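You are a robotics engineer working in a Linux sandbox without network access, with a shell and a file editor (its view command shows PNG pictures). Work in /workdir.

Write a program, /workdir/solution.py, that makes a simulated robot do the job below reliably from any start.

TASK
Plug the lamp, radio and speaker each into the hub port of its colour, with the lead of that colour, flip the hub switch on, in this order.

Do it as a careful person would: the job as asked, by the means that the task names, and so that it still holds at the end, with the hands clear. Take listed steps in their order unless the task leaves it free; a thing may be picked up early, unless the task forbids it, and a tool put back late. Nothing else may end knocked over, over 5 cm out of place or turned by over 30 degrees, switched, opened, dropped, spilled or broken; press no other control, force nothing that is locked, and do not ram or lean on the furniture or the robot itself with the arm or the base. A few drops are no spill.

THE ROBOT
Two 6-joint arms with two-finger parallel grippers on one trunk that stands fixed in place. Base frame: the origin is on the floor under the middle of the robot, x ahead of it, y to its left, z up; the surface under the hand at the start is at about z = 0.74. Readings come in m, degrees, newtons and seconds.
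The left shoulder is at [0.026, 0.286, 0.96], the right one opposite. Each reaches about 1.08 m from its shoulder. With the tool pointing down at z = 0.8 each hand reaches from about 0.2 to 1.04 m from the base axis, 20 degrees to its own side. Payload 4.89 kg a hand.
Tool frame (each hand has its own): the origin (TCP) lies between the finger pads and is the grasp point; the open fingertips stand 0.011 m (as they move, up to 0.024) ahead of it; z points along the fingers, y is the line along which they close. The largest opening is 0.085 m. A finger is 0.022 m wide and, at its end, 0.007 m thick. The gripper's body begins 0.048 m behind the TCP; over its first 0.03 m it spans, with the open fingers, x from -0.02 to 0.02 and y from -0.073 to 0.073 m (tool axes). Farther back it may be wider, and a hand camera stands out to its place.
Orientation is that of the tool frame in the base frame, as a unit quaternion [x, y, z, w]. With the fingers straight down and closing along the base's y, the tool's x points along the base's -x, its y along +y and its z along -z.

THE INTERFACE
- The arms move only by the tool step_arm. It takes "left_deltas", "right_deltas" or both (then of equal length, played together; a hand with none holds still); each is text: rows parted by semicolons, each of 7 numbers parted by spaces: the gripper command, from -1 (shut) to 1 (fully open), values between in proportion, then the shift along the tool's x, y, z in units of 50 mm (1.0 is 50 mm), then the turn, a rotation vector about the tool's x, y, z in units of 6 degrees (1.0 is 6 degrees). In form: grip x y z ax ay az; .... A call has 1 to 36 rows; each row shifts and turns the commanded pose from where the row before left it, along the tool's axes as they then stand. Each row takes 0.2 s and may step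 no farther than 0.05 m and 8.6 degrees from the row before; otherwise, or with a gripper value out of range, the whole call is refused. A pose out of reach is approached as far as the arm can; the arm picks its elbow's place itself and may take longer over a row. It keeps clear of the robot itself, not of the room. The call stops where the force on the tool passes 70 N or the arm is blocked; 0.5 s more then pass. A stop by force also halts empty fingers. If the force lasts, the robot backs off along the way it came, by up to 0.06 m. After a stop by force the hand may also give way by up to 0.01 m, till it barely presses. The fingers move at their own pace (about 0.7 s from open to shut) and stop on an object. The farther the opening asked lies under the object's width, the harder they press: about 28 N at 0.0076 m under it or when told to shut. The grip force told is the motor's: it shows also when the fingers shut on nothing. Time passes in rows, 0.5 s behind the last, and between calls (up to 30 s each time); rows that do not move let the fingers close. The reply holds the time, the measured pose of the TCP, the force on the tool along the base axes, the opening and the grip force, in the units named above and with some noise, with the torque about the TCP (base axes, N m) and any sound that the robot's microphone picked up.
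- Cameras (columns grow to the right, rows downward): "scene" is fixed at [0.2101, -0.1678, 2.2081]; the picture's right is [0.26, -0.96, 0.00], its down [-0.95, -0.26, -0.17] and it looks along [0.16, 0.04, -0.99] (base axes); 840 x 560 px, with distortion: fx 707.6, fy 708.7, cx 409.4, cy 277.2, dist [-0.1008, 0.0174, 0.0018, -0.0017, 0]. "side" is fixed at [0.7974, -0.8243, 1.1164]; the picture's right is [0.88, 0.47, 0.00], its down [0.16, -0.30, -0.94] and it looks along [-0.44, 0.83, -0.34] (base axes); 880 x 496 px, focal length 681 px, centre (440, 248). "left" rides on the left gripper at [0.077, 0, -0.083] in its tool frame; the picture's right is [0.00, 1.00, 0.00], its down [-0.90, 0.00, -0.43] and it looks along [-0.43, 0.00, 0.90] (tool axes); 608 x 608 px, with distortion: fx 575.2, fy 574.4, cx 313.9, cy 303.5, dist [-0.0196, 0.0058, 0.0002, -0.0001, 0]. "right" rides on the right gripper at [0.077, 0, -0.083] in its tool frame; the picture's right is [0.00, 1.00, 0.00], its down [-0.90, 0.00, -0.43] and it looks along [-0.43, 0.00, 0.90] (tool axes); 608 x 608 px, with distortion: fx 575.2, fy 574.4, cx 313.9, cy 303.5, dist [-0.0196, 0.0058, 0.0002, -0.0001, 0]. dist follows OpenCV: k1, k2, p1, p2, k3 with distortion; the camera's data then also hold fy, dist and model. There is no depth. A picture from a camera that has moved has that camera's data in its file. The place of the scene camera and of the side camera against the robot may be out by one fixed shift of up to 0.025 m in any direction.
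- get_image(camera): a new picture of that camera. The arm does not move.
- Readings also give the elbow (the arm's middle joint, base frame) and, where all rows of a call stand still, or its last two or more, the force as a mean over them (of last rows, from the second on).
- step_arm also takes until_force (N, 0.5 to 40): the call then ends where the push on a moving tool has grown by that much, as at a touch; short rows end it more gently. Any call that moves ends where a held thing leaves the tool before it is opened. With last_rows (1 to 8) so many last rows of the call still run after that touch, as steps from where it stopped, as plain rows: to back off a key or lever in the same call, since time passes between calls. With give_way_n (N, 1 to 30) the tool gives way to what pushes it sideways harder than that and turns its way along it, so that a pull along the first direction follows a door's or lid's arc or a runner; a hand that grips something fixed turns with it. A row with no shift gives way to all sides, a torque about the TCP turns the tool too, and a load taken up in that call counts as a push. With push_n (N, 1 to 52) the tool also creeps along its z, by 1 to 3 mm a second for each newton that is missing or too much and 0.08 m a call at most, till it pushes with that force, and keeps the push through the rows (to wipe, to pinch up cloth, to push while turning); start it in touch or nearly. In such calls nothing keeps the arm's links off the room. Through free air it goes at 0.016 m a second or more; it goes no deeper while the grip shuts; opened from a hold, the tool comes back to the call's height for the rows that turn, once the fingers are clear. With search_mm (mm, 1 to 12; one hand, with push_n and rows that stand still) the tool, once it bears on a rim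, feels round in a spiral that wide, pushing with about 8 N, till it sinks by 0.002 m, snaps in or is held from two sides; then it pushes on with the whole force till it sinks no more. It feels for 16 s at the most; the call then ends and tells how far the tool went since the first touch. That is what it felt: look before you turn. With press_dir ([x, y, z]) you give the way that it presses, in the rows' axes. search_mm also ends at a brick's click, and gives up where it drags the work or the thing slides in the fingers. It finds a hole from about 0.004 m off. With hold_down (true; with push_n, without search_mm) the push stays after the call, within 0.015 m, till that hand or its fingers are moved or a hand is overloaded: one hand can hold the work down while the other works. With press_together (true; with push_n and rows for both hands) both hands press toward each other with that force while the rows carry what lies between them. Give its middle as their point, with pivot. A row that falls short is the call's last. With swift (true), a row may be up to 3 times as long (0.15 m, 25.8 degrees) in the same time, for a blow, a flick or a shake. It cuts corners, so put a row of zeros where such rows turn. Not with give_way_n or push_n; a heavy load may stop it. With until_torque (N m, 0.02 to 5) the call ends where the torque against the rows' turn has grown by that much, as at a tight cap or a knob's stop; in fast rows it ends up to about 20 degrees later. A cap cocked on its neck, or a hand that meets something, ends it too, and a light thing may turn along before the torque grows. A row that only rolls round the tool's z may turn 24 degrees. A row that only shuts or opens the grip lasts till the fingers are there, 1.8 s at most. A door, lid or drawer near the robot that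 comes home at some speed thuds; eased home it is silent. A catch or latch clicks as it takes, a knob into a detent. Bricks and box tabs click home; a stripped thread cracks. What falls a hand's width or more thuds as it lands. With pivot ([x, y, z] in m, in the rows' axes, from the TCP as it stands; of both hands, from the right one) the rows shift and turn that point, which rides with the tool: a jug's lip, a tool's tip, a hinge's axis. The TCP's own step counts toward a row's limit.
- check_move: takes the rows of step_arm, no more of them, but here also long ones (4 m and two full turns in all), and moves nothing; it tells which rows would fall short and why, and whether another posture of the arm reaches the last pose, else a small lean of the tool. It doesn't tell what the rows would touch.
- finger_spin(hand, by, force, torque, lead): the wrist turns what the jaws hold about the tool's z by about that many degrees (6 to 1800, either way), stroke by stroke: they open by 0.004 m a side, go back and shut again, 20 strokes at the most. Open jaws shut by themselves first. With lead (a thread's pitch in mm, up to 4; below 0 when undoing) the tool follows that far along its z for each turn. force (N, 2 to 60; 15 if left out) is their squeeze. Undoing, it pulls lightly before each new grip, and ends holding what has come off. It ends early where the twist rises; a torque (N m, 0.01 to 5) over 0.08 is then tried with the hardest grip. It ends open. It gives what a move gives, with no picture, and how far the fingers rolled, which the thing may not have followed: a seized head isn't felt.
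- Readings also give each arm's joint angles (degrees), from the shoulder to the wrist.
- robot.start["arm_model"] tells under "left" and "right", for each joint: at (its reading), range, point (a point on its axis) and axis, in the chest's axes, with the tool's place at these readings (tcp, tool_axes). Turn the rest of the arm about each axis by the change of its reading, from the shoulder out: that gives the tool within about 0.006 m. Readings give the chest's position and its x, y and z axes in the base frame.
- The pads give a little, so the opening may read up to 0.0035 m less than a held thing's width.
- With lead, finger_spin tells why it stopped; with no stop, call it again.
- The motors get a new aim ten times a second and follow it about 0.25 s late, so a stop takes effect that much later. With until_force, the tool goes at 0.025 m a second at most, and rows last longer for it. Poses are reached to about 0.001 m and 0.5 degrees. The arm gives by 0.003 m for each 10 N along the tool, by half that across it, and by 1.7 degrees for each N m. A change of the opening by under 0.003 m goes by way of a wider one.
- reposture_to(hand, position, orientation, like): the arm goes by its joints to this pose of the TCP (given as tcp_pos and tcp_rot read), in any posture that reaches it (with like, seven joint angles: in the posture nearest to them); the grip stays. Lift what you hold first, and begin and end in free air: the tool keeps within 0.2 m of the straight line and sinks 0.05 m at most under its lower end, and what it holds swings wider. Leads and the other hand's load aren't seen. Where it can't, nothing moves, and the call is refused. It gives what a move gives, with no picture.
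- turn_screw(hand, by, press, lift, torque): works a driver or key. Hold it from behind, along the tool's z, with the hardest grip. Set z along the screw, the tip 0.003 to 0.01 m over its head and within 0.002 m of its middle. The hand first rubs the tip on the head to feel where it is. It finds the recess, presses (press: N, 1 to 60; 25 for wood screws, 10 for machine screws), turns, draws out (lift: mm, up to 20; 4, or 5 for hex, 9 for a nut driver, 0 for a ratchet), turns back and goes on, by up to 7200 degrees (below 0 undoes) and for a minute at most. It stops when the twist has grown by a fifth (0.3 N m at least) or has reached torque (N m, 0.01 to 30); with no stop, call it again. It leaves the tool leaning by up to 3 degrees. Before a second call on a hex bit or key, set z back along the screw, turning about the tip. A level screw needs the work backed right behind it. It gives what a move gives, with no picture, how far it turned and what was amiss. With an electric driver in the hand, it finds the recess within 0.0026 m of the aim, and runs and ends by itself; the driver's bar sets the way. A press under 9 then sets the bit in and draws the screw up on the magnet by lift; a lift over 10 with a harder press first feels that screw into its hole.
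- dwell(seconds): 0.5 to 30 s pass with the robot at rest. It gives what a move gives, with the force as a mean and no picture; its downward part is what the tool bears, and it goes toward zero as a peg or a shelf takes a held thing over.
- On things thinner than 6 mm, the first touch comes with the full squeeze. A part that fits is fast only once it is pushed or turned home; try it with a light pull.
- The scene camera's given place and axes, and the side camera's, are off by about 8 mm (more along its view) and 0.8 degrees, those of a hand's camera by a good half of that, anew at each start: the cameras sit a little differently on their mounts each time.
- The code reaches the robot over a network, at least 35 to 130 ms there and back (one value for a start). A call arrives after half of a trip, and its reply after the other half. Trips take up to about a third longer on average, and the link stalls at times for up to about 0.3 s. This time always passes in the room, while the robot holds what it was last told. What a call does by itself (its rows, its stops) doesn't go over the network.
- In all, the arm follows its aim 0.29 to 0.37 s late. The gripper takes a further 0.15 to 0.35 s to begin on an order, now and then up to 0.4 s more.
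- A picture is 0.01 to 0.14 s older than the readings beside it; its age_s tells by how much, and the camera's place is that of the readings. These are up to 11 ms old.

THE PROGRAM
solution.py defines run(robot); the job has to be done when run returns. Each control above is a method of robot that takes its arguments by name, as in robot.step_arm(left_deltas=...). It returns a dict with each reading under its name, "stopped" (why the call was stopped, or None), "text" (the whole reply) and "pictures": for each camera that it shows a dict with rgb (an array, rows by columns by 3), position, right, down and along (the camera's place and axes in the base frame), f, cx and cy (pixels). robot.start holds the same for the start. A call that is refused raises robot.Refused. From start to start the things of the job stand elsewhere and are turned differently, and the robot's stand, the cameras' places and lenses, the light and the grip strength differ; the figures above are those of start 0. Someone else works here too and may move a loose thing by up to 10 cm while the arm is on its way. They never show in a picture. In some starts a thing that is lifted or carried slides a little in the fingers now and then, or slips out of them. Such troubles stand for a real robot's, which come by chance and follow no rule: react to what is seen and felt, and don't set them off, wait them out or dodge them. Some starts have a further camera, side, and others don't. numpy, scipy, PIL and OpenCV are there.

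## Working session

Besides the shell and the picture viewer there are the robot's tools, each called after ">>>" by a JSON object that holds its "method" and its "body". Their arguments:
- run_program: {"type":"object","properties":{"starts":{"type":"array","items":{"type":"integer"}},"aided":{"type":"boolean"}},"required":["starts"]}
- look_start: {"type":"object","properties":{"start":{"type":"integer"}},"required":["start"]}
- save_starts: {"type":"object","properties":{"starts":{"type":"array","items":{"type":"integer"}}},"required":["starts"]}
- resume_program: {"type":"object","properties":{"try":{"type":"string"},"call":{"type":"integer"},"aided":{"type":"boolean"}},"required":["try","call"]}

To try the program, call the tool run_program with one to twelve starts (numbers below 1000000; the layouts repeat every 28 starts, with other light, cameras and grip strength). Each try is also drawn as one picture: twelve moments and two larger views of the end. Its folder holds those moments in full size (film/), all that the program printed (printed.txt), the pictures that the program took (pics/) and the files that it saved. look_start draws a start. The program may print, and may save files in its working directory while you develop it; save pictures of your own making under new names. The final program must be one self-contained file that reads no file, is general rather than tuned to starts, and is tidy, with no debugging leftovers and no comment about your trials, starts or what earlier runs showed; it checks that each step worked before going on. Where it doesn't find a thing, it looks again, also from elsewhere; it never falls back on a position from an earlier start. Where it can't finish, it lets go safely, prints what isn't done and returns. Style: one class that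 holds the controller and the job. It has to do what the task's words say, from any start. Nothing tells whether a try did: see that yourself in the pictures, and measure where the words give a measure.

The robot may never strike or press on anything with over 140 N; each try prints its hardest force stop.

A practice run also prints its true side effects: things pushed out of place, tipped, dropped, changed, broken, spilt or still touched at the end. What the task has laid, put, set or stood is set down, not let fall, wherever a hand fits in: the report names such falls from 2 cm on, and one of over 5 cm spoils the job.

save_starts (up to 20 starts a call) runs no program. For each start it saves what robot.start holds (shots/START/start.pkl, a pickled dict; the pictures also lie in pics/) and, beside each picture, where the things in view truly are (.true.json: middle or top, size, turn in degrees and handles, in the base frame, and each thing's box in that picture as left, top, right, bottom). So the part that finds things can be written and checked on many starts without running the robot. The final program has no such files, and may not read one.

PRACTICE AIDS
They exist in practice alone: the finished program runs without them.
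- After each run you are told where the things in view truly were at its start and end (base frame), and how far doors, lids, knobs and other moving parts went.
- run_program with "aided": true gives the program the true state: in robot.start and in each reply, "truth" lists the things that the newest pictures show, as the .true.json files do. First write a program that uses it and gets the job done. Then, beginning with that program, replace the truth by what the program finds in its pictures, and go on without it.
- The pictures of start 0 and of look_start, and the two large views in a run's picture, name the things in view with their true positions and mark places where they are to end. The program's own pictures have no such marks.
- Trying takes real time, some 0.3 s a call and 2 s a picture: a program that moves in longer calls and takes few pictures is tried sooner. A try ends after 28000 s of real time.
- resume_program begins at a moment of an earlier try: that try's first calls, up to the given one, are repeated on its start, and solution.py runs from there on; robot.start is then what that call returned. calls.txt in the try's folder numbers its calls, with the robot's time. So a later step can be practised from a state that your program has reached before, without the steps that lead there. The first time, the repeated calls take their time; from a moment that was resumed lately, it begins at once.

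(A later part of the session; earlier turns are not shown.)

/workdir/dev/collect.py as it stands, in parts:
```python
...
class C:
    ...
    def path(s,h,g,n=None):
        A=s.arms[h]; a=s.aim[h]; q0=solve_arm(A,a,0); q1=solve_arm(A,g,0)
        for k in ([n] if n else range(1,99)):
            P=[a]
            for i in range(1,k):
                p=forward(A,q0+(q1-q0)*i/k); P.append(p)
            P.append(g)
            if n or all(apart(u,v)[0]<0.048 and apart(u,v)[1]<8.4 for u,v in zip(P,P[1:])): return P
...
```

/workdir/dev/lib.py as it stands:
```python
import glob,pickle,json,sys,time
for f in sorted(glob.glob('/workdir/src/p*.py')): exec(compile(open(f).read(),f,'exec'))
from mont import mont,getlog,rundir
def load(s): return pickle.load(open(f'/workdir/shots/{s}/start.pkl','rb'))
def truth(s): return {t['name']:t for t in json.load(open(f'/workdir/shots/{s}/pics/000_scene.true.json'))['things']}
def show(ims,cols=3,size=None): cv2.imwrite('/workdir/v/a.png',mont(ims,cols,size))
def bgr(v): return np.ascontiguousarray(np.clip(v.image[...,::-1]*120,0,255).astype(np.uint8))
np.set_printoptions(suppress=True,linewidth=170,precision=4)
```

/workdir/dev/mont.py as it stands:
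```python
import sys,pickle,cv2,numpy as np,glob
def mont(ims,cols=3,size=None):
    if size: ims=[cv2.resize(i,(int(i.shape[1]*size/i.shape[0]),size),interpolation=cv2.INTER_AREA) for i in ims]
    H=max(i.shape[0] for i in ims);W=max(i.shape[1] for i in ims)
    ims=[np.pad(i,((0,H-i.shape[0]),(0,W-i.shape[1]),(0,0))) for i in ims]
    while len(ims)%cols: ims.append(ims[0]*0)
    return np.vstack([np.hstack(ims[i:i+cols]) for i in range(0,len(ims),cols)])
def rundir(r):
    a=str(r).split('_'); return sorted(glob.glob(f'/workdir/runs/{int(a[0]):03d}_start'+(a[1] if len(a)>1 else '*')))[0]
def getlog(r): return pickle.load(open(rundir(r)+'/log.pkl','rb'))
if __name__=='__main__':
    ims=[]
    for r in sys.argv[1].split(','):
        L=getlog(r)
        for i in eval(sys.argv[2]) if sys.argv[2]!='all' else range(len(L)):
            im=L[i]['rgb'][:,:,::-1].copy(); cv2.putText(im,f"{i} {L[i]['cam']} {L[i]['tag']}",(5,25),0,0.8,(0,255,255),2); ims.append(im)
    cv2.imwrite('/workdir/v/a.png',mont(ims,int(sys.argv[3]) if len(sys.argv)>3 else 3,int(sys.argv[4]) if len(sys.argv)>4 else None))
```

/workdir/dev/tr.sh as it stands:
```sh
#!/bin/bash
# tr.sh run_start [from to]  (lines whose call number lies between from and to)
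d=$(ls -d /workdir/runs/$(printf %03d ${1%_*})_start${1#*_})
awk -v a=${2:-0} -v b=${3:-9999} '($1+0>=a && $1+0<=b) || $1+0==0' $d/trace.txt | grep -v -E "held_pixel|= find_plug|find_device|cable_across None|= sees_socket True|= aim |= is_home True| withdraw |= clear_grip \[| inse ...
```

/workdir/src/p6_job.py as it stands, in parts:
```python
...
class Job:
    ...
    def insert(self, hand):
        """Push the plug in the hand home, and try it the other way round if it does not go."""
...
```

View /workdir/v/a.png

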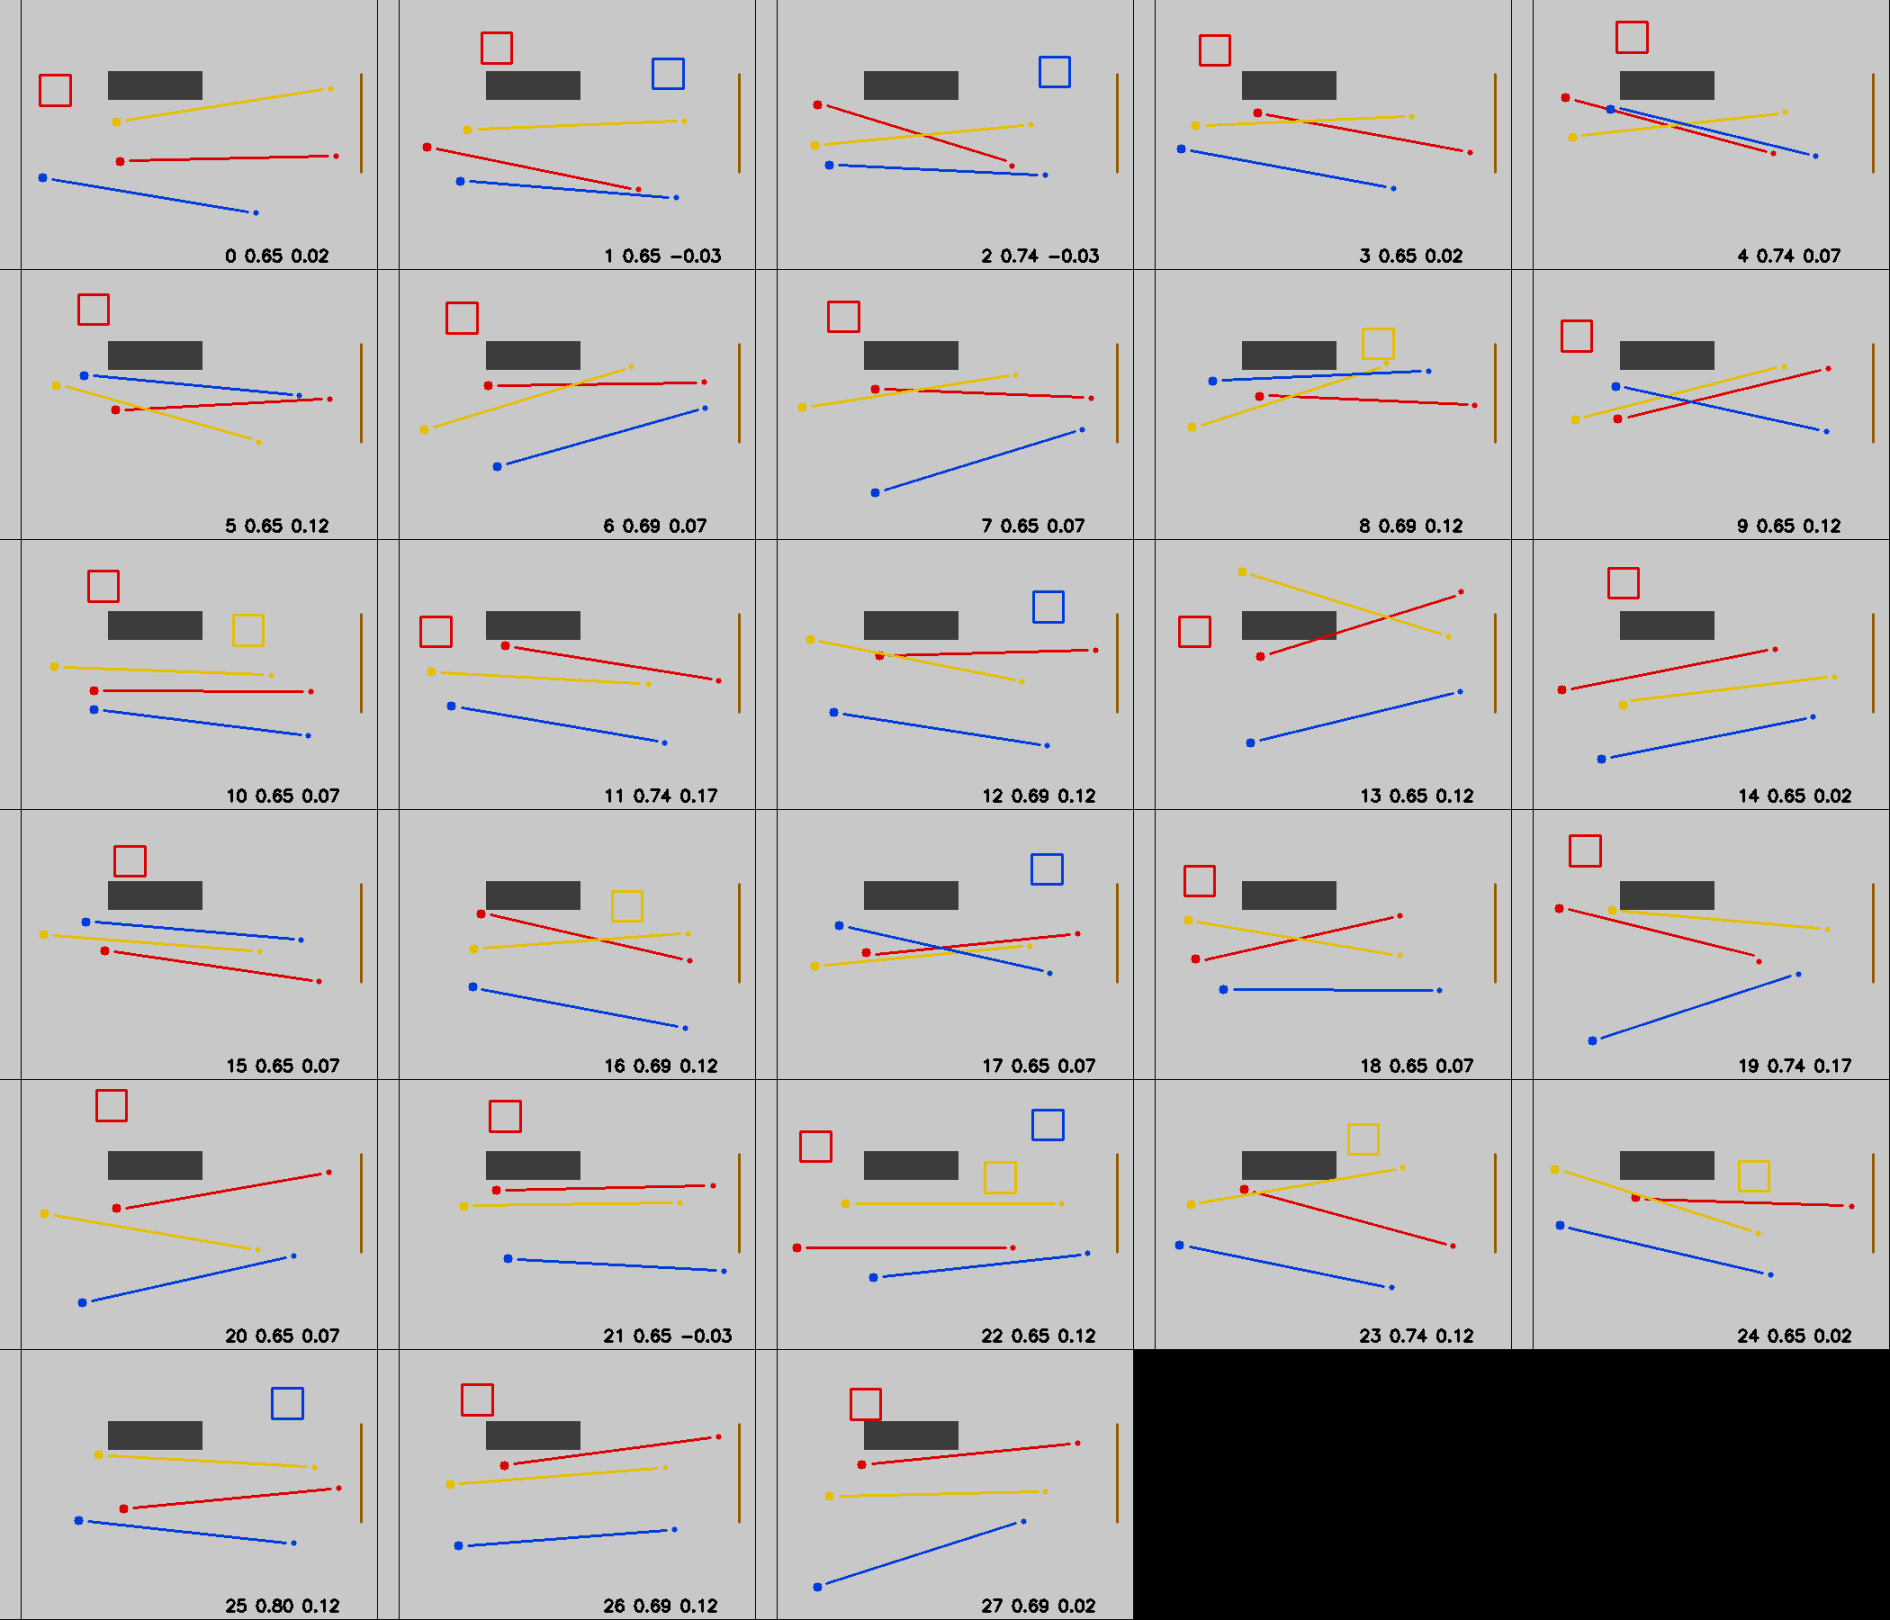

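```bash
cd /workdir && X='truth' dev/tr.sh 19_13 | head -150
```

```text
 17 30.2 p8 calib <645.0 120.0 769.8 z0/90.0 x0> 0.38 8
 17 30.2 p8 attempt red A
 20 37.6 p9 piv [A <588.4 157.3 743.8 z103/-0.1 x-170> 0.9787]
 22 41.5 p10 piv [A <588.4 157.4 743.7 z103/-1.0 x55> 0.9263]
 22 41.5 p10 pick left
 29 51.4 p11 shut left 12.2
 37 63.5 p13 shut right 15.8
 42 70.8 p15 aim right -1
 47 80.3 p16 ! 20 3 sank heard: snap [1.0, -0.0, 0.0]
 50 85.3 p16 attempt red C
 52 87.7 p17 piv [C <682.3 -158.5 742.8 z-86/-0.0 x-175> 0.9968]
 54 92.7 p18 piv [C <681.4 -163.1 742.7 z-86/0.1 x177> 0.9940]
 54 92.7 p18 pick right
 62 104.0 p19 shut right 8.7
 73 120.8 p21 shut left 11.5
 78 128.6 p23 aim left 1
 85 140.9 p24 ! 20 3 sank heard: snap [-0.0, -0.0, 1.0]
 89 146.2 p25 attempt yellow A
 91 148.2 p26 piv [A <742.9 191.0 743.6 z73/-1.0 x2> 0.9816]
 93 153.1 p27 piv [A <742.5 190.4 743.9 z74/0.2 x-25> 0.9493]
 93 153.1 p27 pick left
101 164.6 p28 shut left 11.9
110 178.2 p30 shut right 15.6
115 185.3 p32 aim right -1
117 188.9 p33 = cable_across [-0.097, 0.995, -0.0]
117 188.9 p33 sweep right -1 [-0.097, 0.995, -0.0]
123 201.3 p34 ! 20 3 sank heard: snap [0.0, 1.0, 1.0]
126 206.2 p34 attempt yellow C
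128 208.5 p35 piv [C <641.6 -181.8 745.1 z-77/-0.1 x13> 0.9701]
130 214.1 p36 piv [C <641.9 -184.8 745.1 z-75/0.3 x15> 0.9564]
130 214.1 p36 pick right
136 224.2 p37 shut right 6.1
145 238.8 p39 shut left 6.1
150 247.9 p41 aim left 1
157 266.7 p42 ! 20 3 sank heard: snap [0.0, -1.0, 3.0]
161 272.0 p43 attempt blue A
163 276.2 p44 piv [A <432.5 174.4 743.8 z104/0.0 x13> 0.9894]
165 280.1 p45 piv [A <432.6 175.8 743.9 z104/0.2 x-140> 0.9763]
165 280.1 p45 pick left
171 289.3 p46 shut left 11.9
180 303.5 p48 shut right 15.8
185 310.6 p50 aim right -1
189 320.1 p51 ! 20 3 sank heard: snap [-0.0, 0.0, 2.0]
192 325.0 p51 attempt blue C
194 327.4 p52 piv [C <536.2 -199.2 742.8 z-116/-0.2 x158> 0.9755]
196 332.3 p53 piv [C <533.5 -203.0 742.7 z-117/0.3 x1> 0.9941]
196 332.3 p53 pick right
205 344.4 p54 shut right 8.3
215 358.9 p56 shut left 10.8
220 366.2 p58 aim left -1
225 381.2 p59 ! 20 3 sank heard: snap [-1.0, 0.0, 1.0]
228 384.7 p60 = is_home False
232 390.2 p61 = is_home False
236 395.8 p62 = is_home False
238 399.4 p62 check_plugs
240 405.4 p63 slot 1.06
240 405.4 p63 slot 0.99
240 405.4 p63 slot 1.07
243 411.5 p64 slot 0.96
243 411.5 p64 attempt yellow C
258 432.9 p71 recover
259 435.4 p71 attempt yellow C
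274 456.1 p78 recover
275 458.6 p78 attempt yellow C
290 479.2 p85 recover
291 481.7 p85 attempt yellow C
306 504.0 p92 recover
307 506.5 p92 attempt yellow C
322 527.3 p99 recover
323 529.7 p99 attempt yellow C
338 550.1 p106 recover
339 552.5 p106 attempt yellow C
354 572.5 p113 recover
355 574.9 p113 recover
356 576.1 p113 real 1057 s
```

```bash
cd /workdir && python3 dev/see.py 19_13:58:66 4 450; cat runs/019_start13/printed.txt | head -20
```

```text
the yellow USB-C plug has come out
yellow USB-C plug: the radio's socket was not found
yellow USB-C plug: the radio's socket was not found
yellow USB-C plug: the radio's socket was not found
yellow USB-C plug: the radio's socket was not found
yellow USB-C plug: the radio's socket was not found
yellow USB-C plug: the radio's socket was not found
yellow USB-C plug: the radio's socket was not found
giving up: the yellow USB-C plug could not be plugged in
not done: the yellow lead is not plugged into the radio
not done: the hub is not switched on
```

View /workdir/v/a.png

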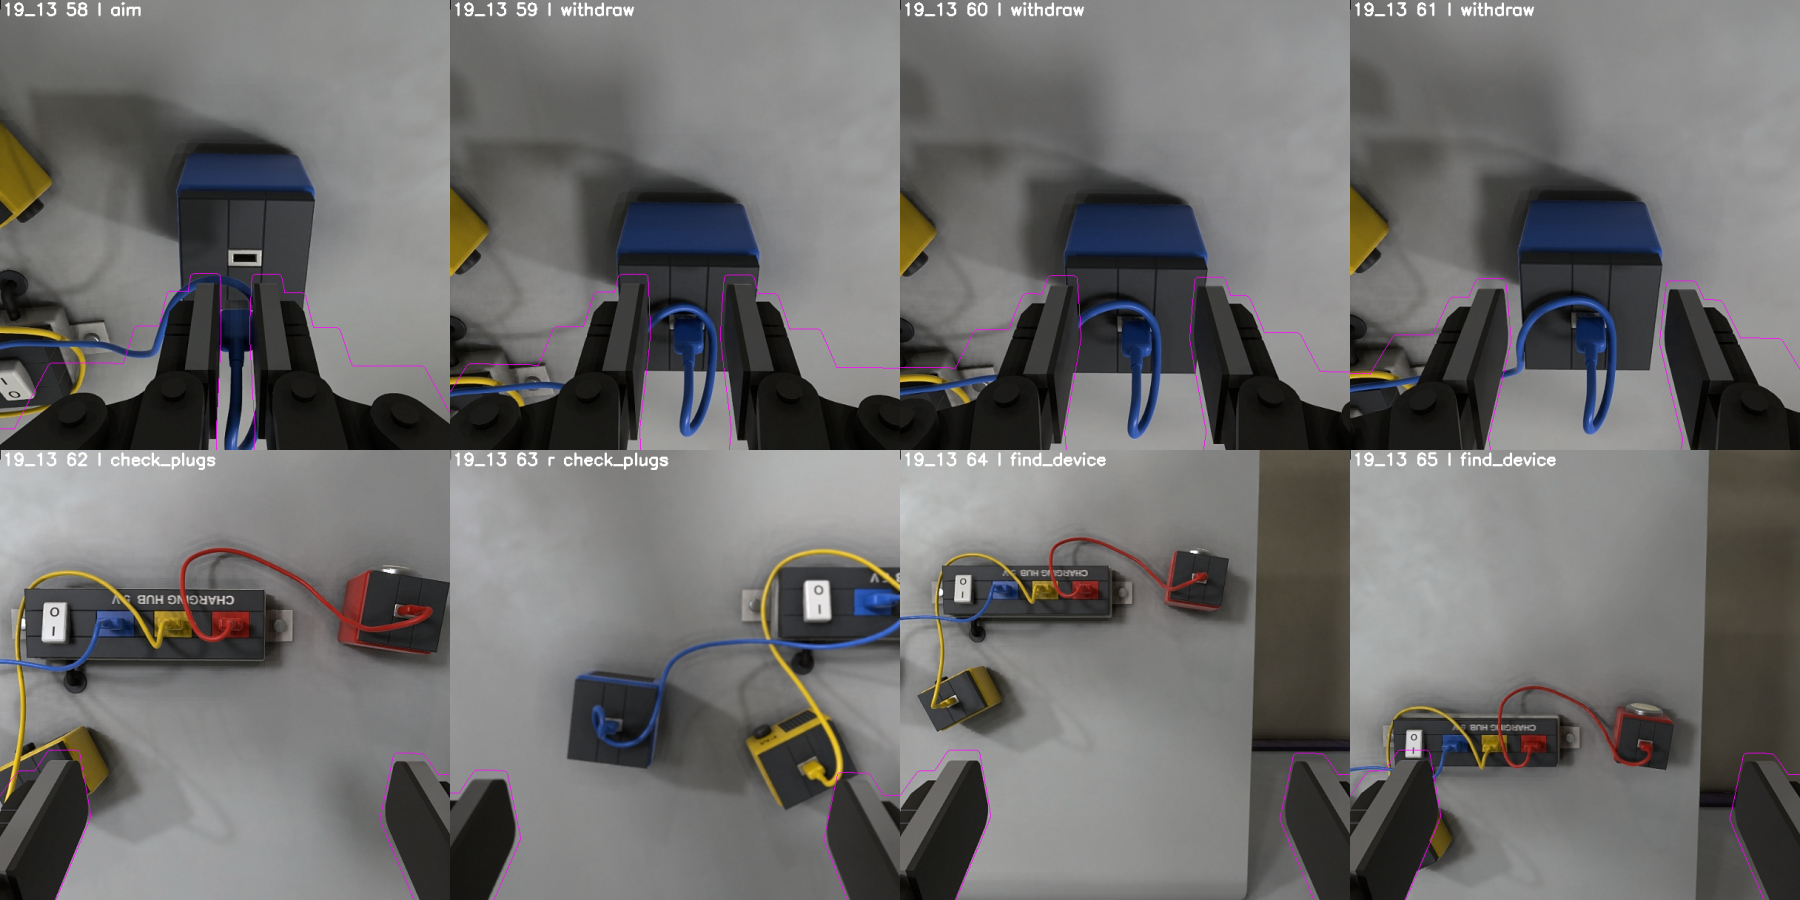

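```bash
cd /workdir && X='truth' dev/tr.sh 19_3 | head -60; python3 dev/see.py 19_3:8:24 4 400
```

```text
 17 29.6 p8 calib <644.9 20.2 770.0 z0/90.0 x-0> 0.35 8
 17 29.6 p8 attempt red A
 20 36.5 p9 piv [A <597.9 64.6 744.0 z81/-0.2 x168> 0.9746]
 22 41.0 p10 piv [A <597.5 63.6 744.0 z80/-0.5 x152> 0.9727]
 22 41.0 p10 = clear_grip None
 22 41.0 p10 relay red A [0.596, 0.055,] <597.5 63.6 744.0 z80/-0.5 x152>
 30 52.4 p10 shut left 2.3
 30 52.4 p10 set_down left
 36 62.8 p10 attempt red A
 38 66.4 p11 piv [A <547.3 -20.9 743.9 z79/-0.7 x155> 0.9838]
 40 71.0 p12 piv [A <546.7 -22.1 744.1 z78/-0.5 x153> 0.9293]
 40 71.0 p12 = clear_grip None
 40 71.0 p12 relay red A [0.545, -0.031,] <546.7 -22.1 744.1 z78/-0.5 x153>
 46 84.7 p12 shut right 2.2
 46 84.7 p12 set_down right
 52 96.0 p12 attempt red A
 55 101.5 p13 piv [A <438.8 -18.7 743.9 z99/-0.3 x42> 0.9870]
 57 105.0 p14 piv [A <438.2 -19.6 744.2 z101/0.6 x-150> 0.9728]
 57 105.0 p14 = clear_grip None
 57 105.0 p14 relay red A [0.44, -0.028,] <438.2 -19.6 744.2 z101/0.6 x-150>
 66 120.1 p14 shut right 15.5
 66 120.1 p14 set_down right
 72 128.9 p14 attempt red A
 75 135.3 p15 piv [A <390.3 -18.7 747.5 z109/-1.2 x-161> 0.8188]
 77 138.8 p16 piv None
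 79 141.3 p17 piv [A <388.2 -19.3 744.0 z113/-0.2 x41> 0.9831]
 81 144.9 p18 piv [A <387.5 -20.1 744.1 z113/-0.2 x-162> 0.9619]
 81 144.9 p18 = clear_grip None
 81 144.9 p18 relay red A [0.391, -0.028,] <387.5 -20.1 744.1 z113/-0.2 x-162>
 87 157.4 p18 shut right 15.4
 87 157.4 p18 set_down right
 93 166.3 p18 attempt red A
 96 172.2 p19 piv None
 98 174.7 p20 piv None
100 177.2 p21 piv [A <374.7 69.3 744.0 z108/-0.2 x163> 0.9827]
102 180.5 p22 piv [A <373.0 68.9 743.8 z108/-0.6 x172> 0.9412]
102 180.5 p22 = clear_grip None
102 180.5 p22 relay red A [0.376, 0.06,] <373.0 68.9 743.8 z108/-0.6 x172>
107 189.5 p22 shut left 15.4
107 189.5 p22 set_down left
113 198.4 p22 attempt red A
115 201.4 p23 piv [A <435.3 43.9 744.0 z88/-0.4 x3> 0.9740]
117 205.4 p24 piv [A <434.6 43.3 744.1 z89/-1.3 x146> 0.9520]
117 205.4 p24 = clear_grip None
117 205.4 p24 relay red A [0.435, 0.034,] <434.6 43.3 744.1 z89/-1.3 x146>
125 215.9 p24 shut left 1.3
125 215.9 p24 set_down left
131 226.0 p24 attempt red A
133 228.8 p25 piv [A <375.7 89.2 743.9 z104/-0.8 x76> 0.9660]
135 232.7 p26 piv [A <376.3 88.8 743.7 z106/-0.4 x32> 0.9678]
135 232.7 p26 pick left
141 241.7 p27 shut left 4.2
141 241.7 p27 X pick the
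141 241.7 p27 recover
144 248.1 p27 recover
147 253.3 p27 real 411 s
```

View /workdir/v/a.png

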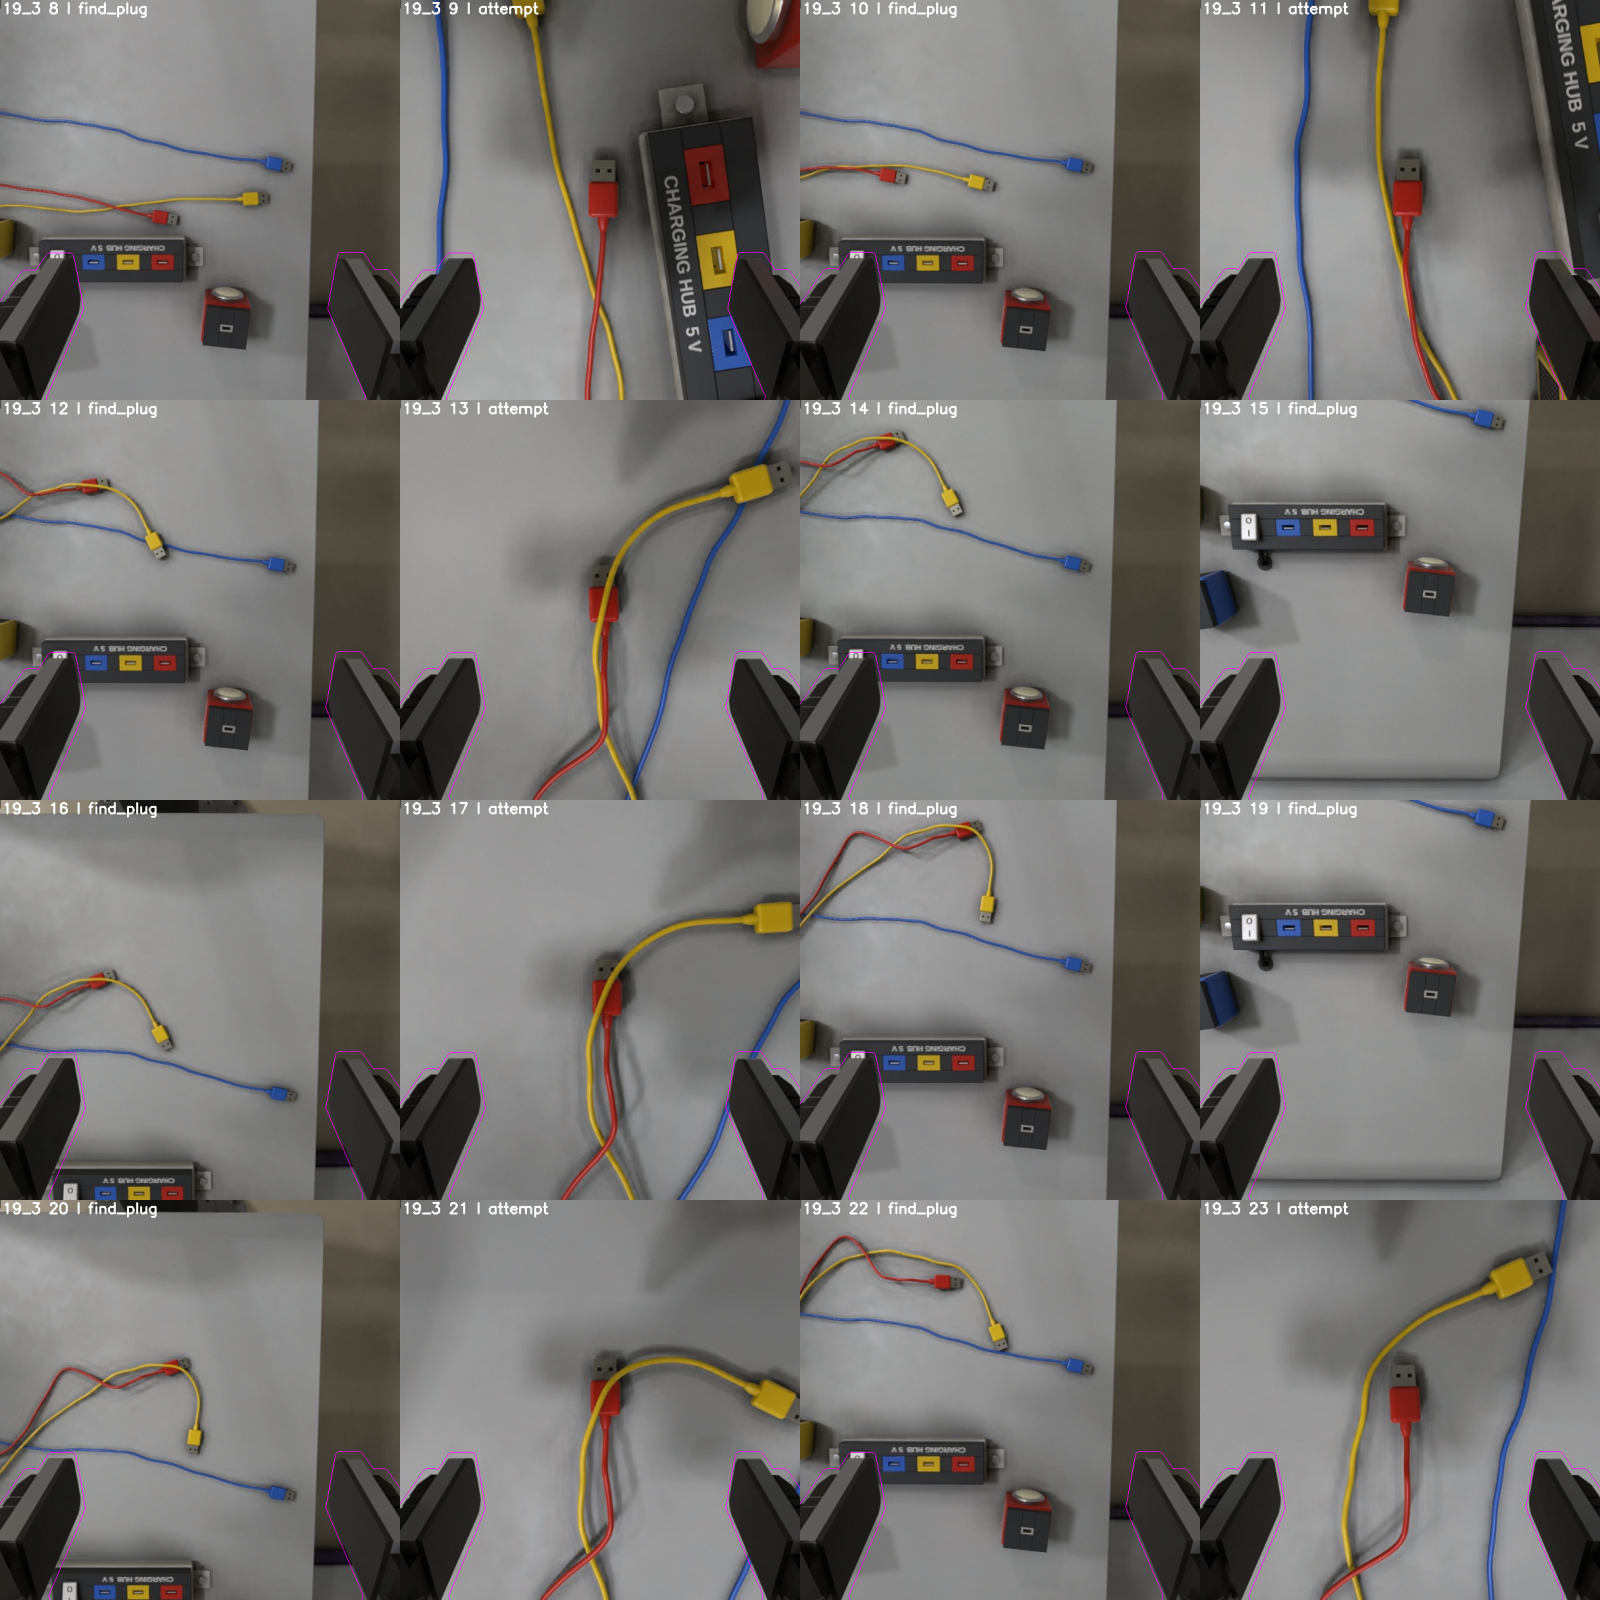

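```bash
cd /workdir && python3 - <<'E'
import sys; sys.path.insert(0,'dev')
from lib import *
ims=[]
for s in (0,19,25,21):
    st=load(s)['pictures']; ims.append(st['scene']['rgb'][:,:,::-1])
for s in range(28):
    st=load(s)['pictures']
    if 'side' in st and len(ims)<6: ims.append(st['side']['rgb'][:,:,::-1])
show(ims,2,500)
E
```

```text
(no output)
```

View /workdir/v/a.png

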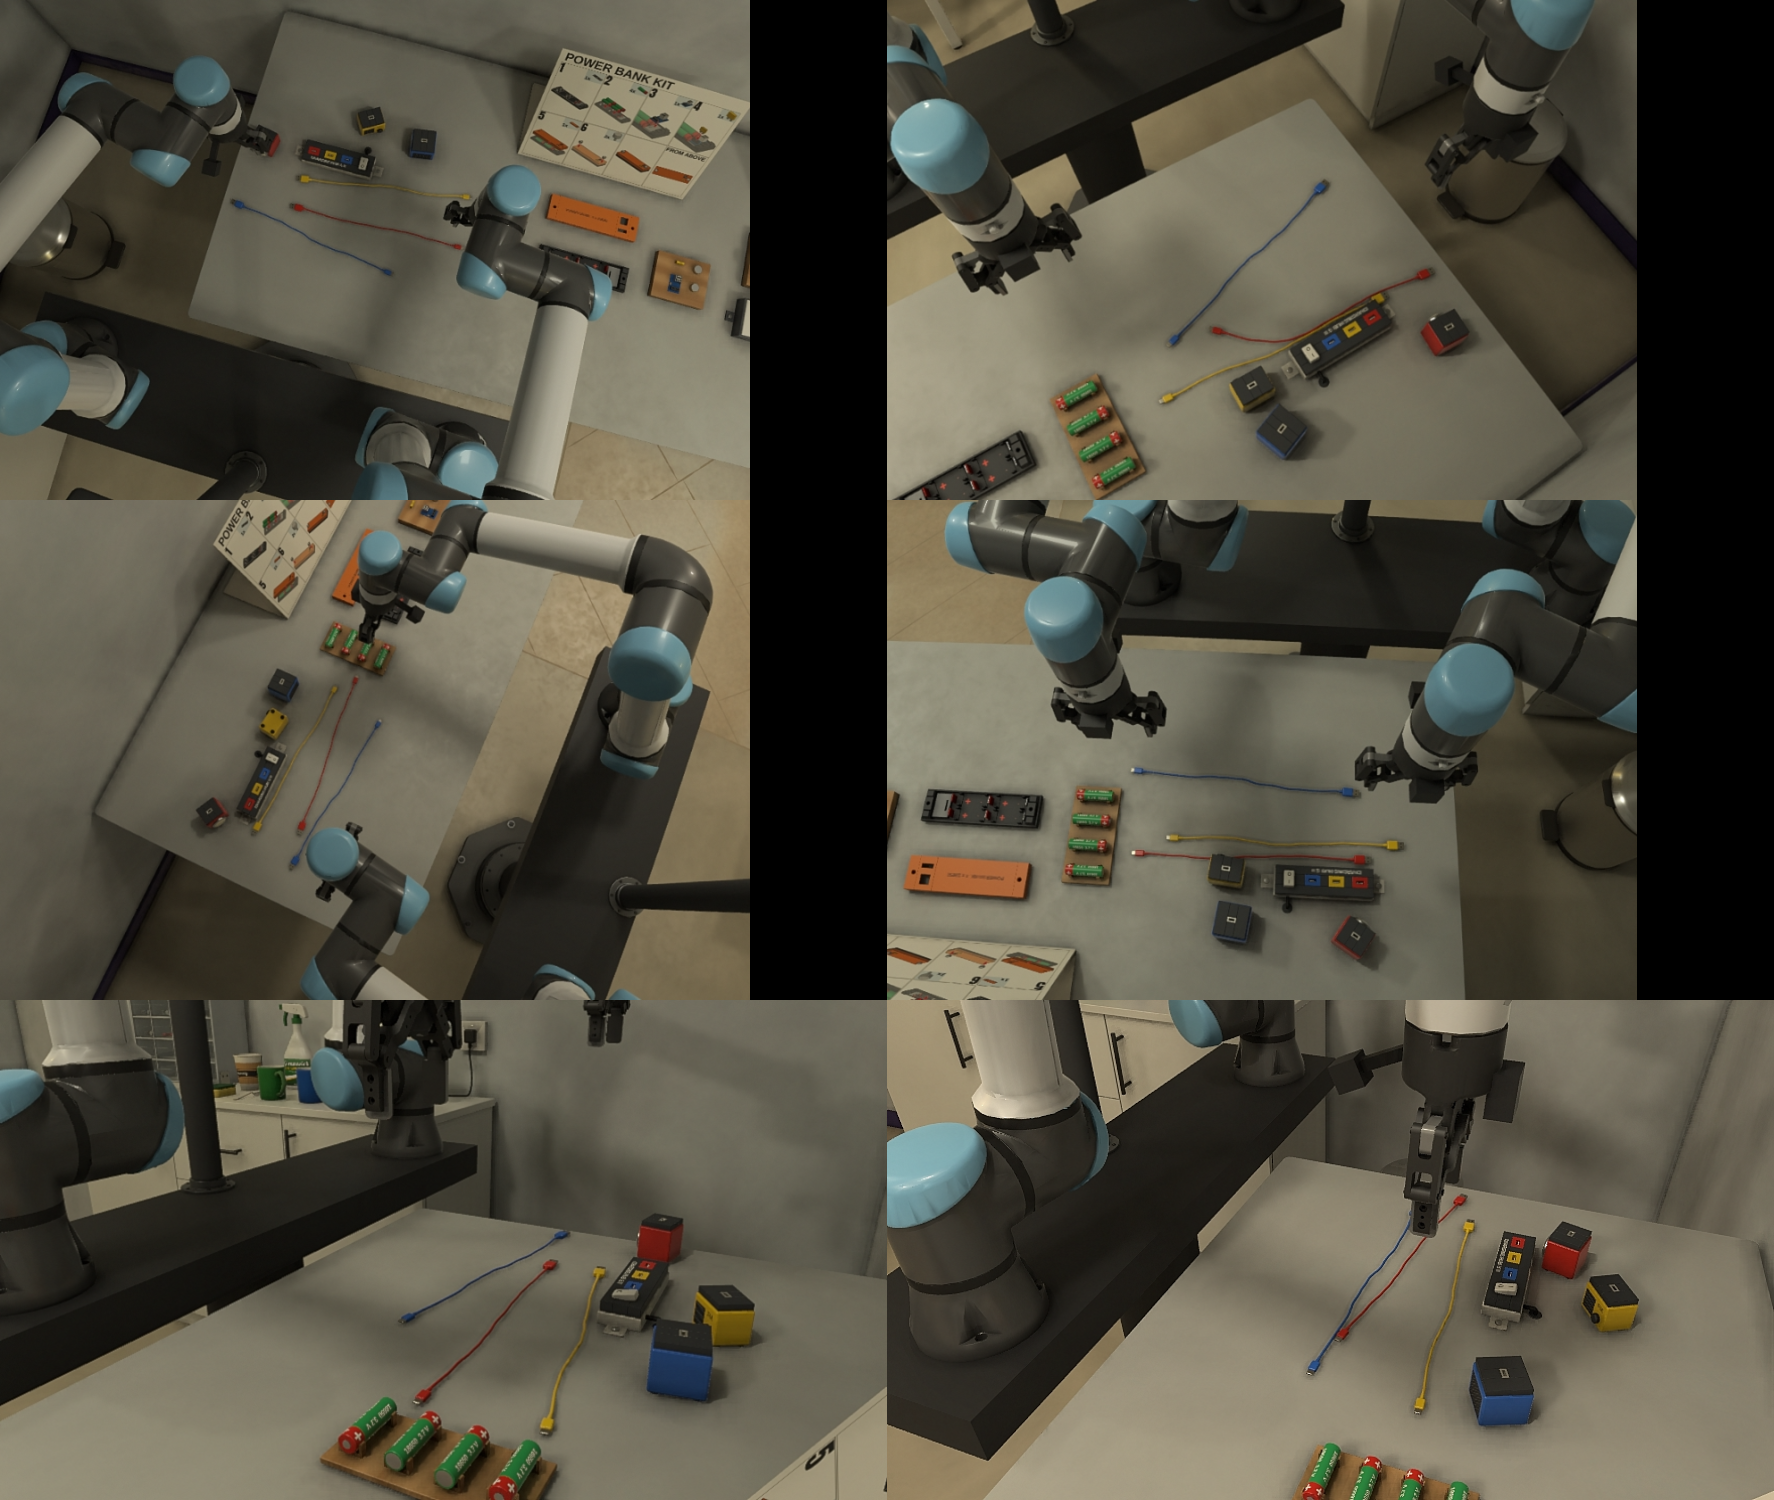

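```bash
cd /workdir && grep -n "attempt blue A" runs/019_start4/trace.txt | head -3; awk '/attempt blue A/{c++} c==1' runs/019_start4/trace.txt | cut -c1-220 | head -60
```

```text
118:188 308.4 p46 attempt blue A
155:239 421.2 p58 attempt blue A
168:269 472.8 p66 attempt blue A
188 308.4 p46 attempt blue A
190 314.1 p47   = plug_in_view [A <686.2 152.5 744.0 z119/-0.1 x-153> 0.9932 0.7401]
190 314.1 p47  = find_plug [[0.691, 0.145, 0.744] [A <686.2 152.5 744.0 z119/-0.1 x-153> 0.9932 0.7401]]
192 317.7 p48  = plug_in_view [A <687.0 155.4 743.8 z119/-0.4 x124> 0.9748 0.7401]
192 317.7 p48  = clear_grip [<681.2 165.9 765.0 z0/-90.0 x119> 0.0120]
192 317.7 p48  pick left blue A [A <687.0 155.4 743.8 z119/-0.4 x124> 0.9748 0.7401] view
198 327.2 p49   shut left 12.0 25.5 <682.4 166.4 765.3 z59/-89.9 x119>
198 327.2 p49  hand_over left [0.745, 0.03, 0.77]
203 334.6 p51    truth [ 0.8  0.5 -0.2] tilt -0
203 334.6 p51    = held_pixel [297.959, 497.184]
203 334.6 p51   = measure_held None <-11.8 0.0 21.2 z-0/-0.1 x-180>
209 342.4 p51   shut right 14.7 25.2 <624.3 -11.0 877.2 z89/-44.3 x90>
210 343.3 p51   !  1 (right hand): the held thing left the tool [1.0, -0.0, -1.0]
213 344.2 p53    truth [ 0.7 -0.2  0.5] tilt -0
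213 344.2 p53    = held_pixel [321.48, 406.646]
213 344.2 p53   = measure_held None <-7.8 0.0 33.0 z180/89.7 x0>
214 349.0 p53  insert right
214 349.0 p53   aim right -1
216 352.5 p54    truth [ 0.7  0.2 -0. ] tilt -0
216 352.5 p54    = cable_across None
216 352.5 p54    = held_pixel [321.177, 406.142]
216 352.5 p54   = aim True
221 358.6 p54   ! 20 3  3 (right hand): the held thing left the tool [-1.0, 2.0, 3.0]
222 359.9 p54   aim right 1
224 365.5 p55    truth [-1.  -0.8  5.1] tilt 6
224 365.5 p55    = cable_across None
224 365.5 p55    = held_pixel [318.053, 397.553]
228 377.2 p57     truth [-1.1 -1.4  5.2] tilt 5
228 377.2 p57     = held_pixel [319.299, 399.546]
228 377.2 p57    = measure_held None <-8.5 -0.0 38.8 z-0/85.6 x0>
231 391.1 p58    truth [ 0.1 -0.5 -0.2] tilt 5
231 391.1 p58    = cable_across None
231 391.1 p58    = held_pixel [318.822, 398.939]
231 391.1 p58   = aim True
234 410.1 p58   ! 20 3  3 (right hand): the held thing left the tool [-1.0, 0.0, 2.0]
235 411.4 p58  X insert the plug did not go in
235 411.4 p58 recover
```

```bash
cd /workdir && python3 dev/see.py 19_4:49:58,59,60,61 4 450; sed -n '209,211p;219,222p' runs/019_start4/calls.txt | cut -c1-300
```

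```text
209 342.4 s step_arm
210 343.3 s step_arm
211 344.2 s step_arm
219 356.1 s step_arm
220 357.1 s step_arm
221 358.6 s step_arm
222 359.9 s step_arm
```

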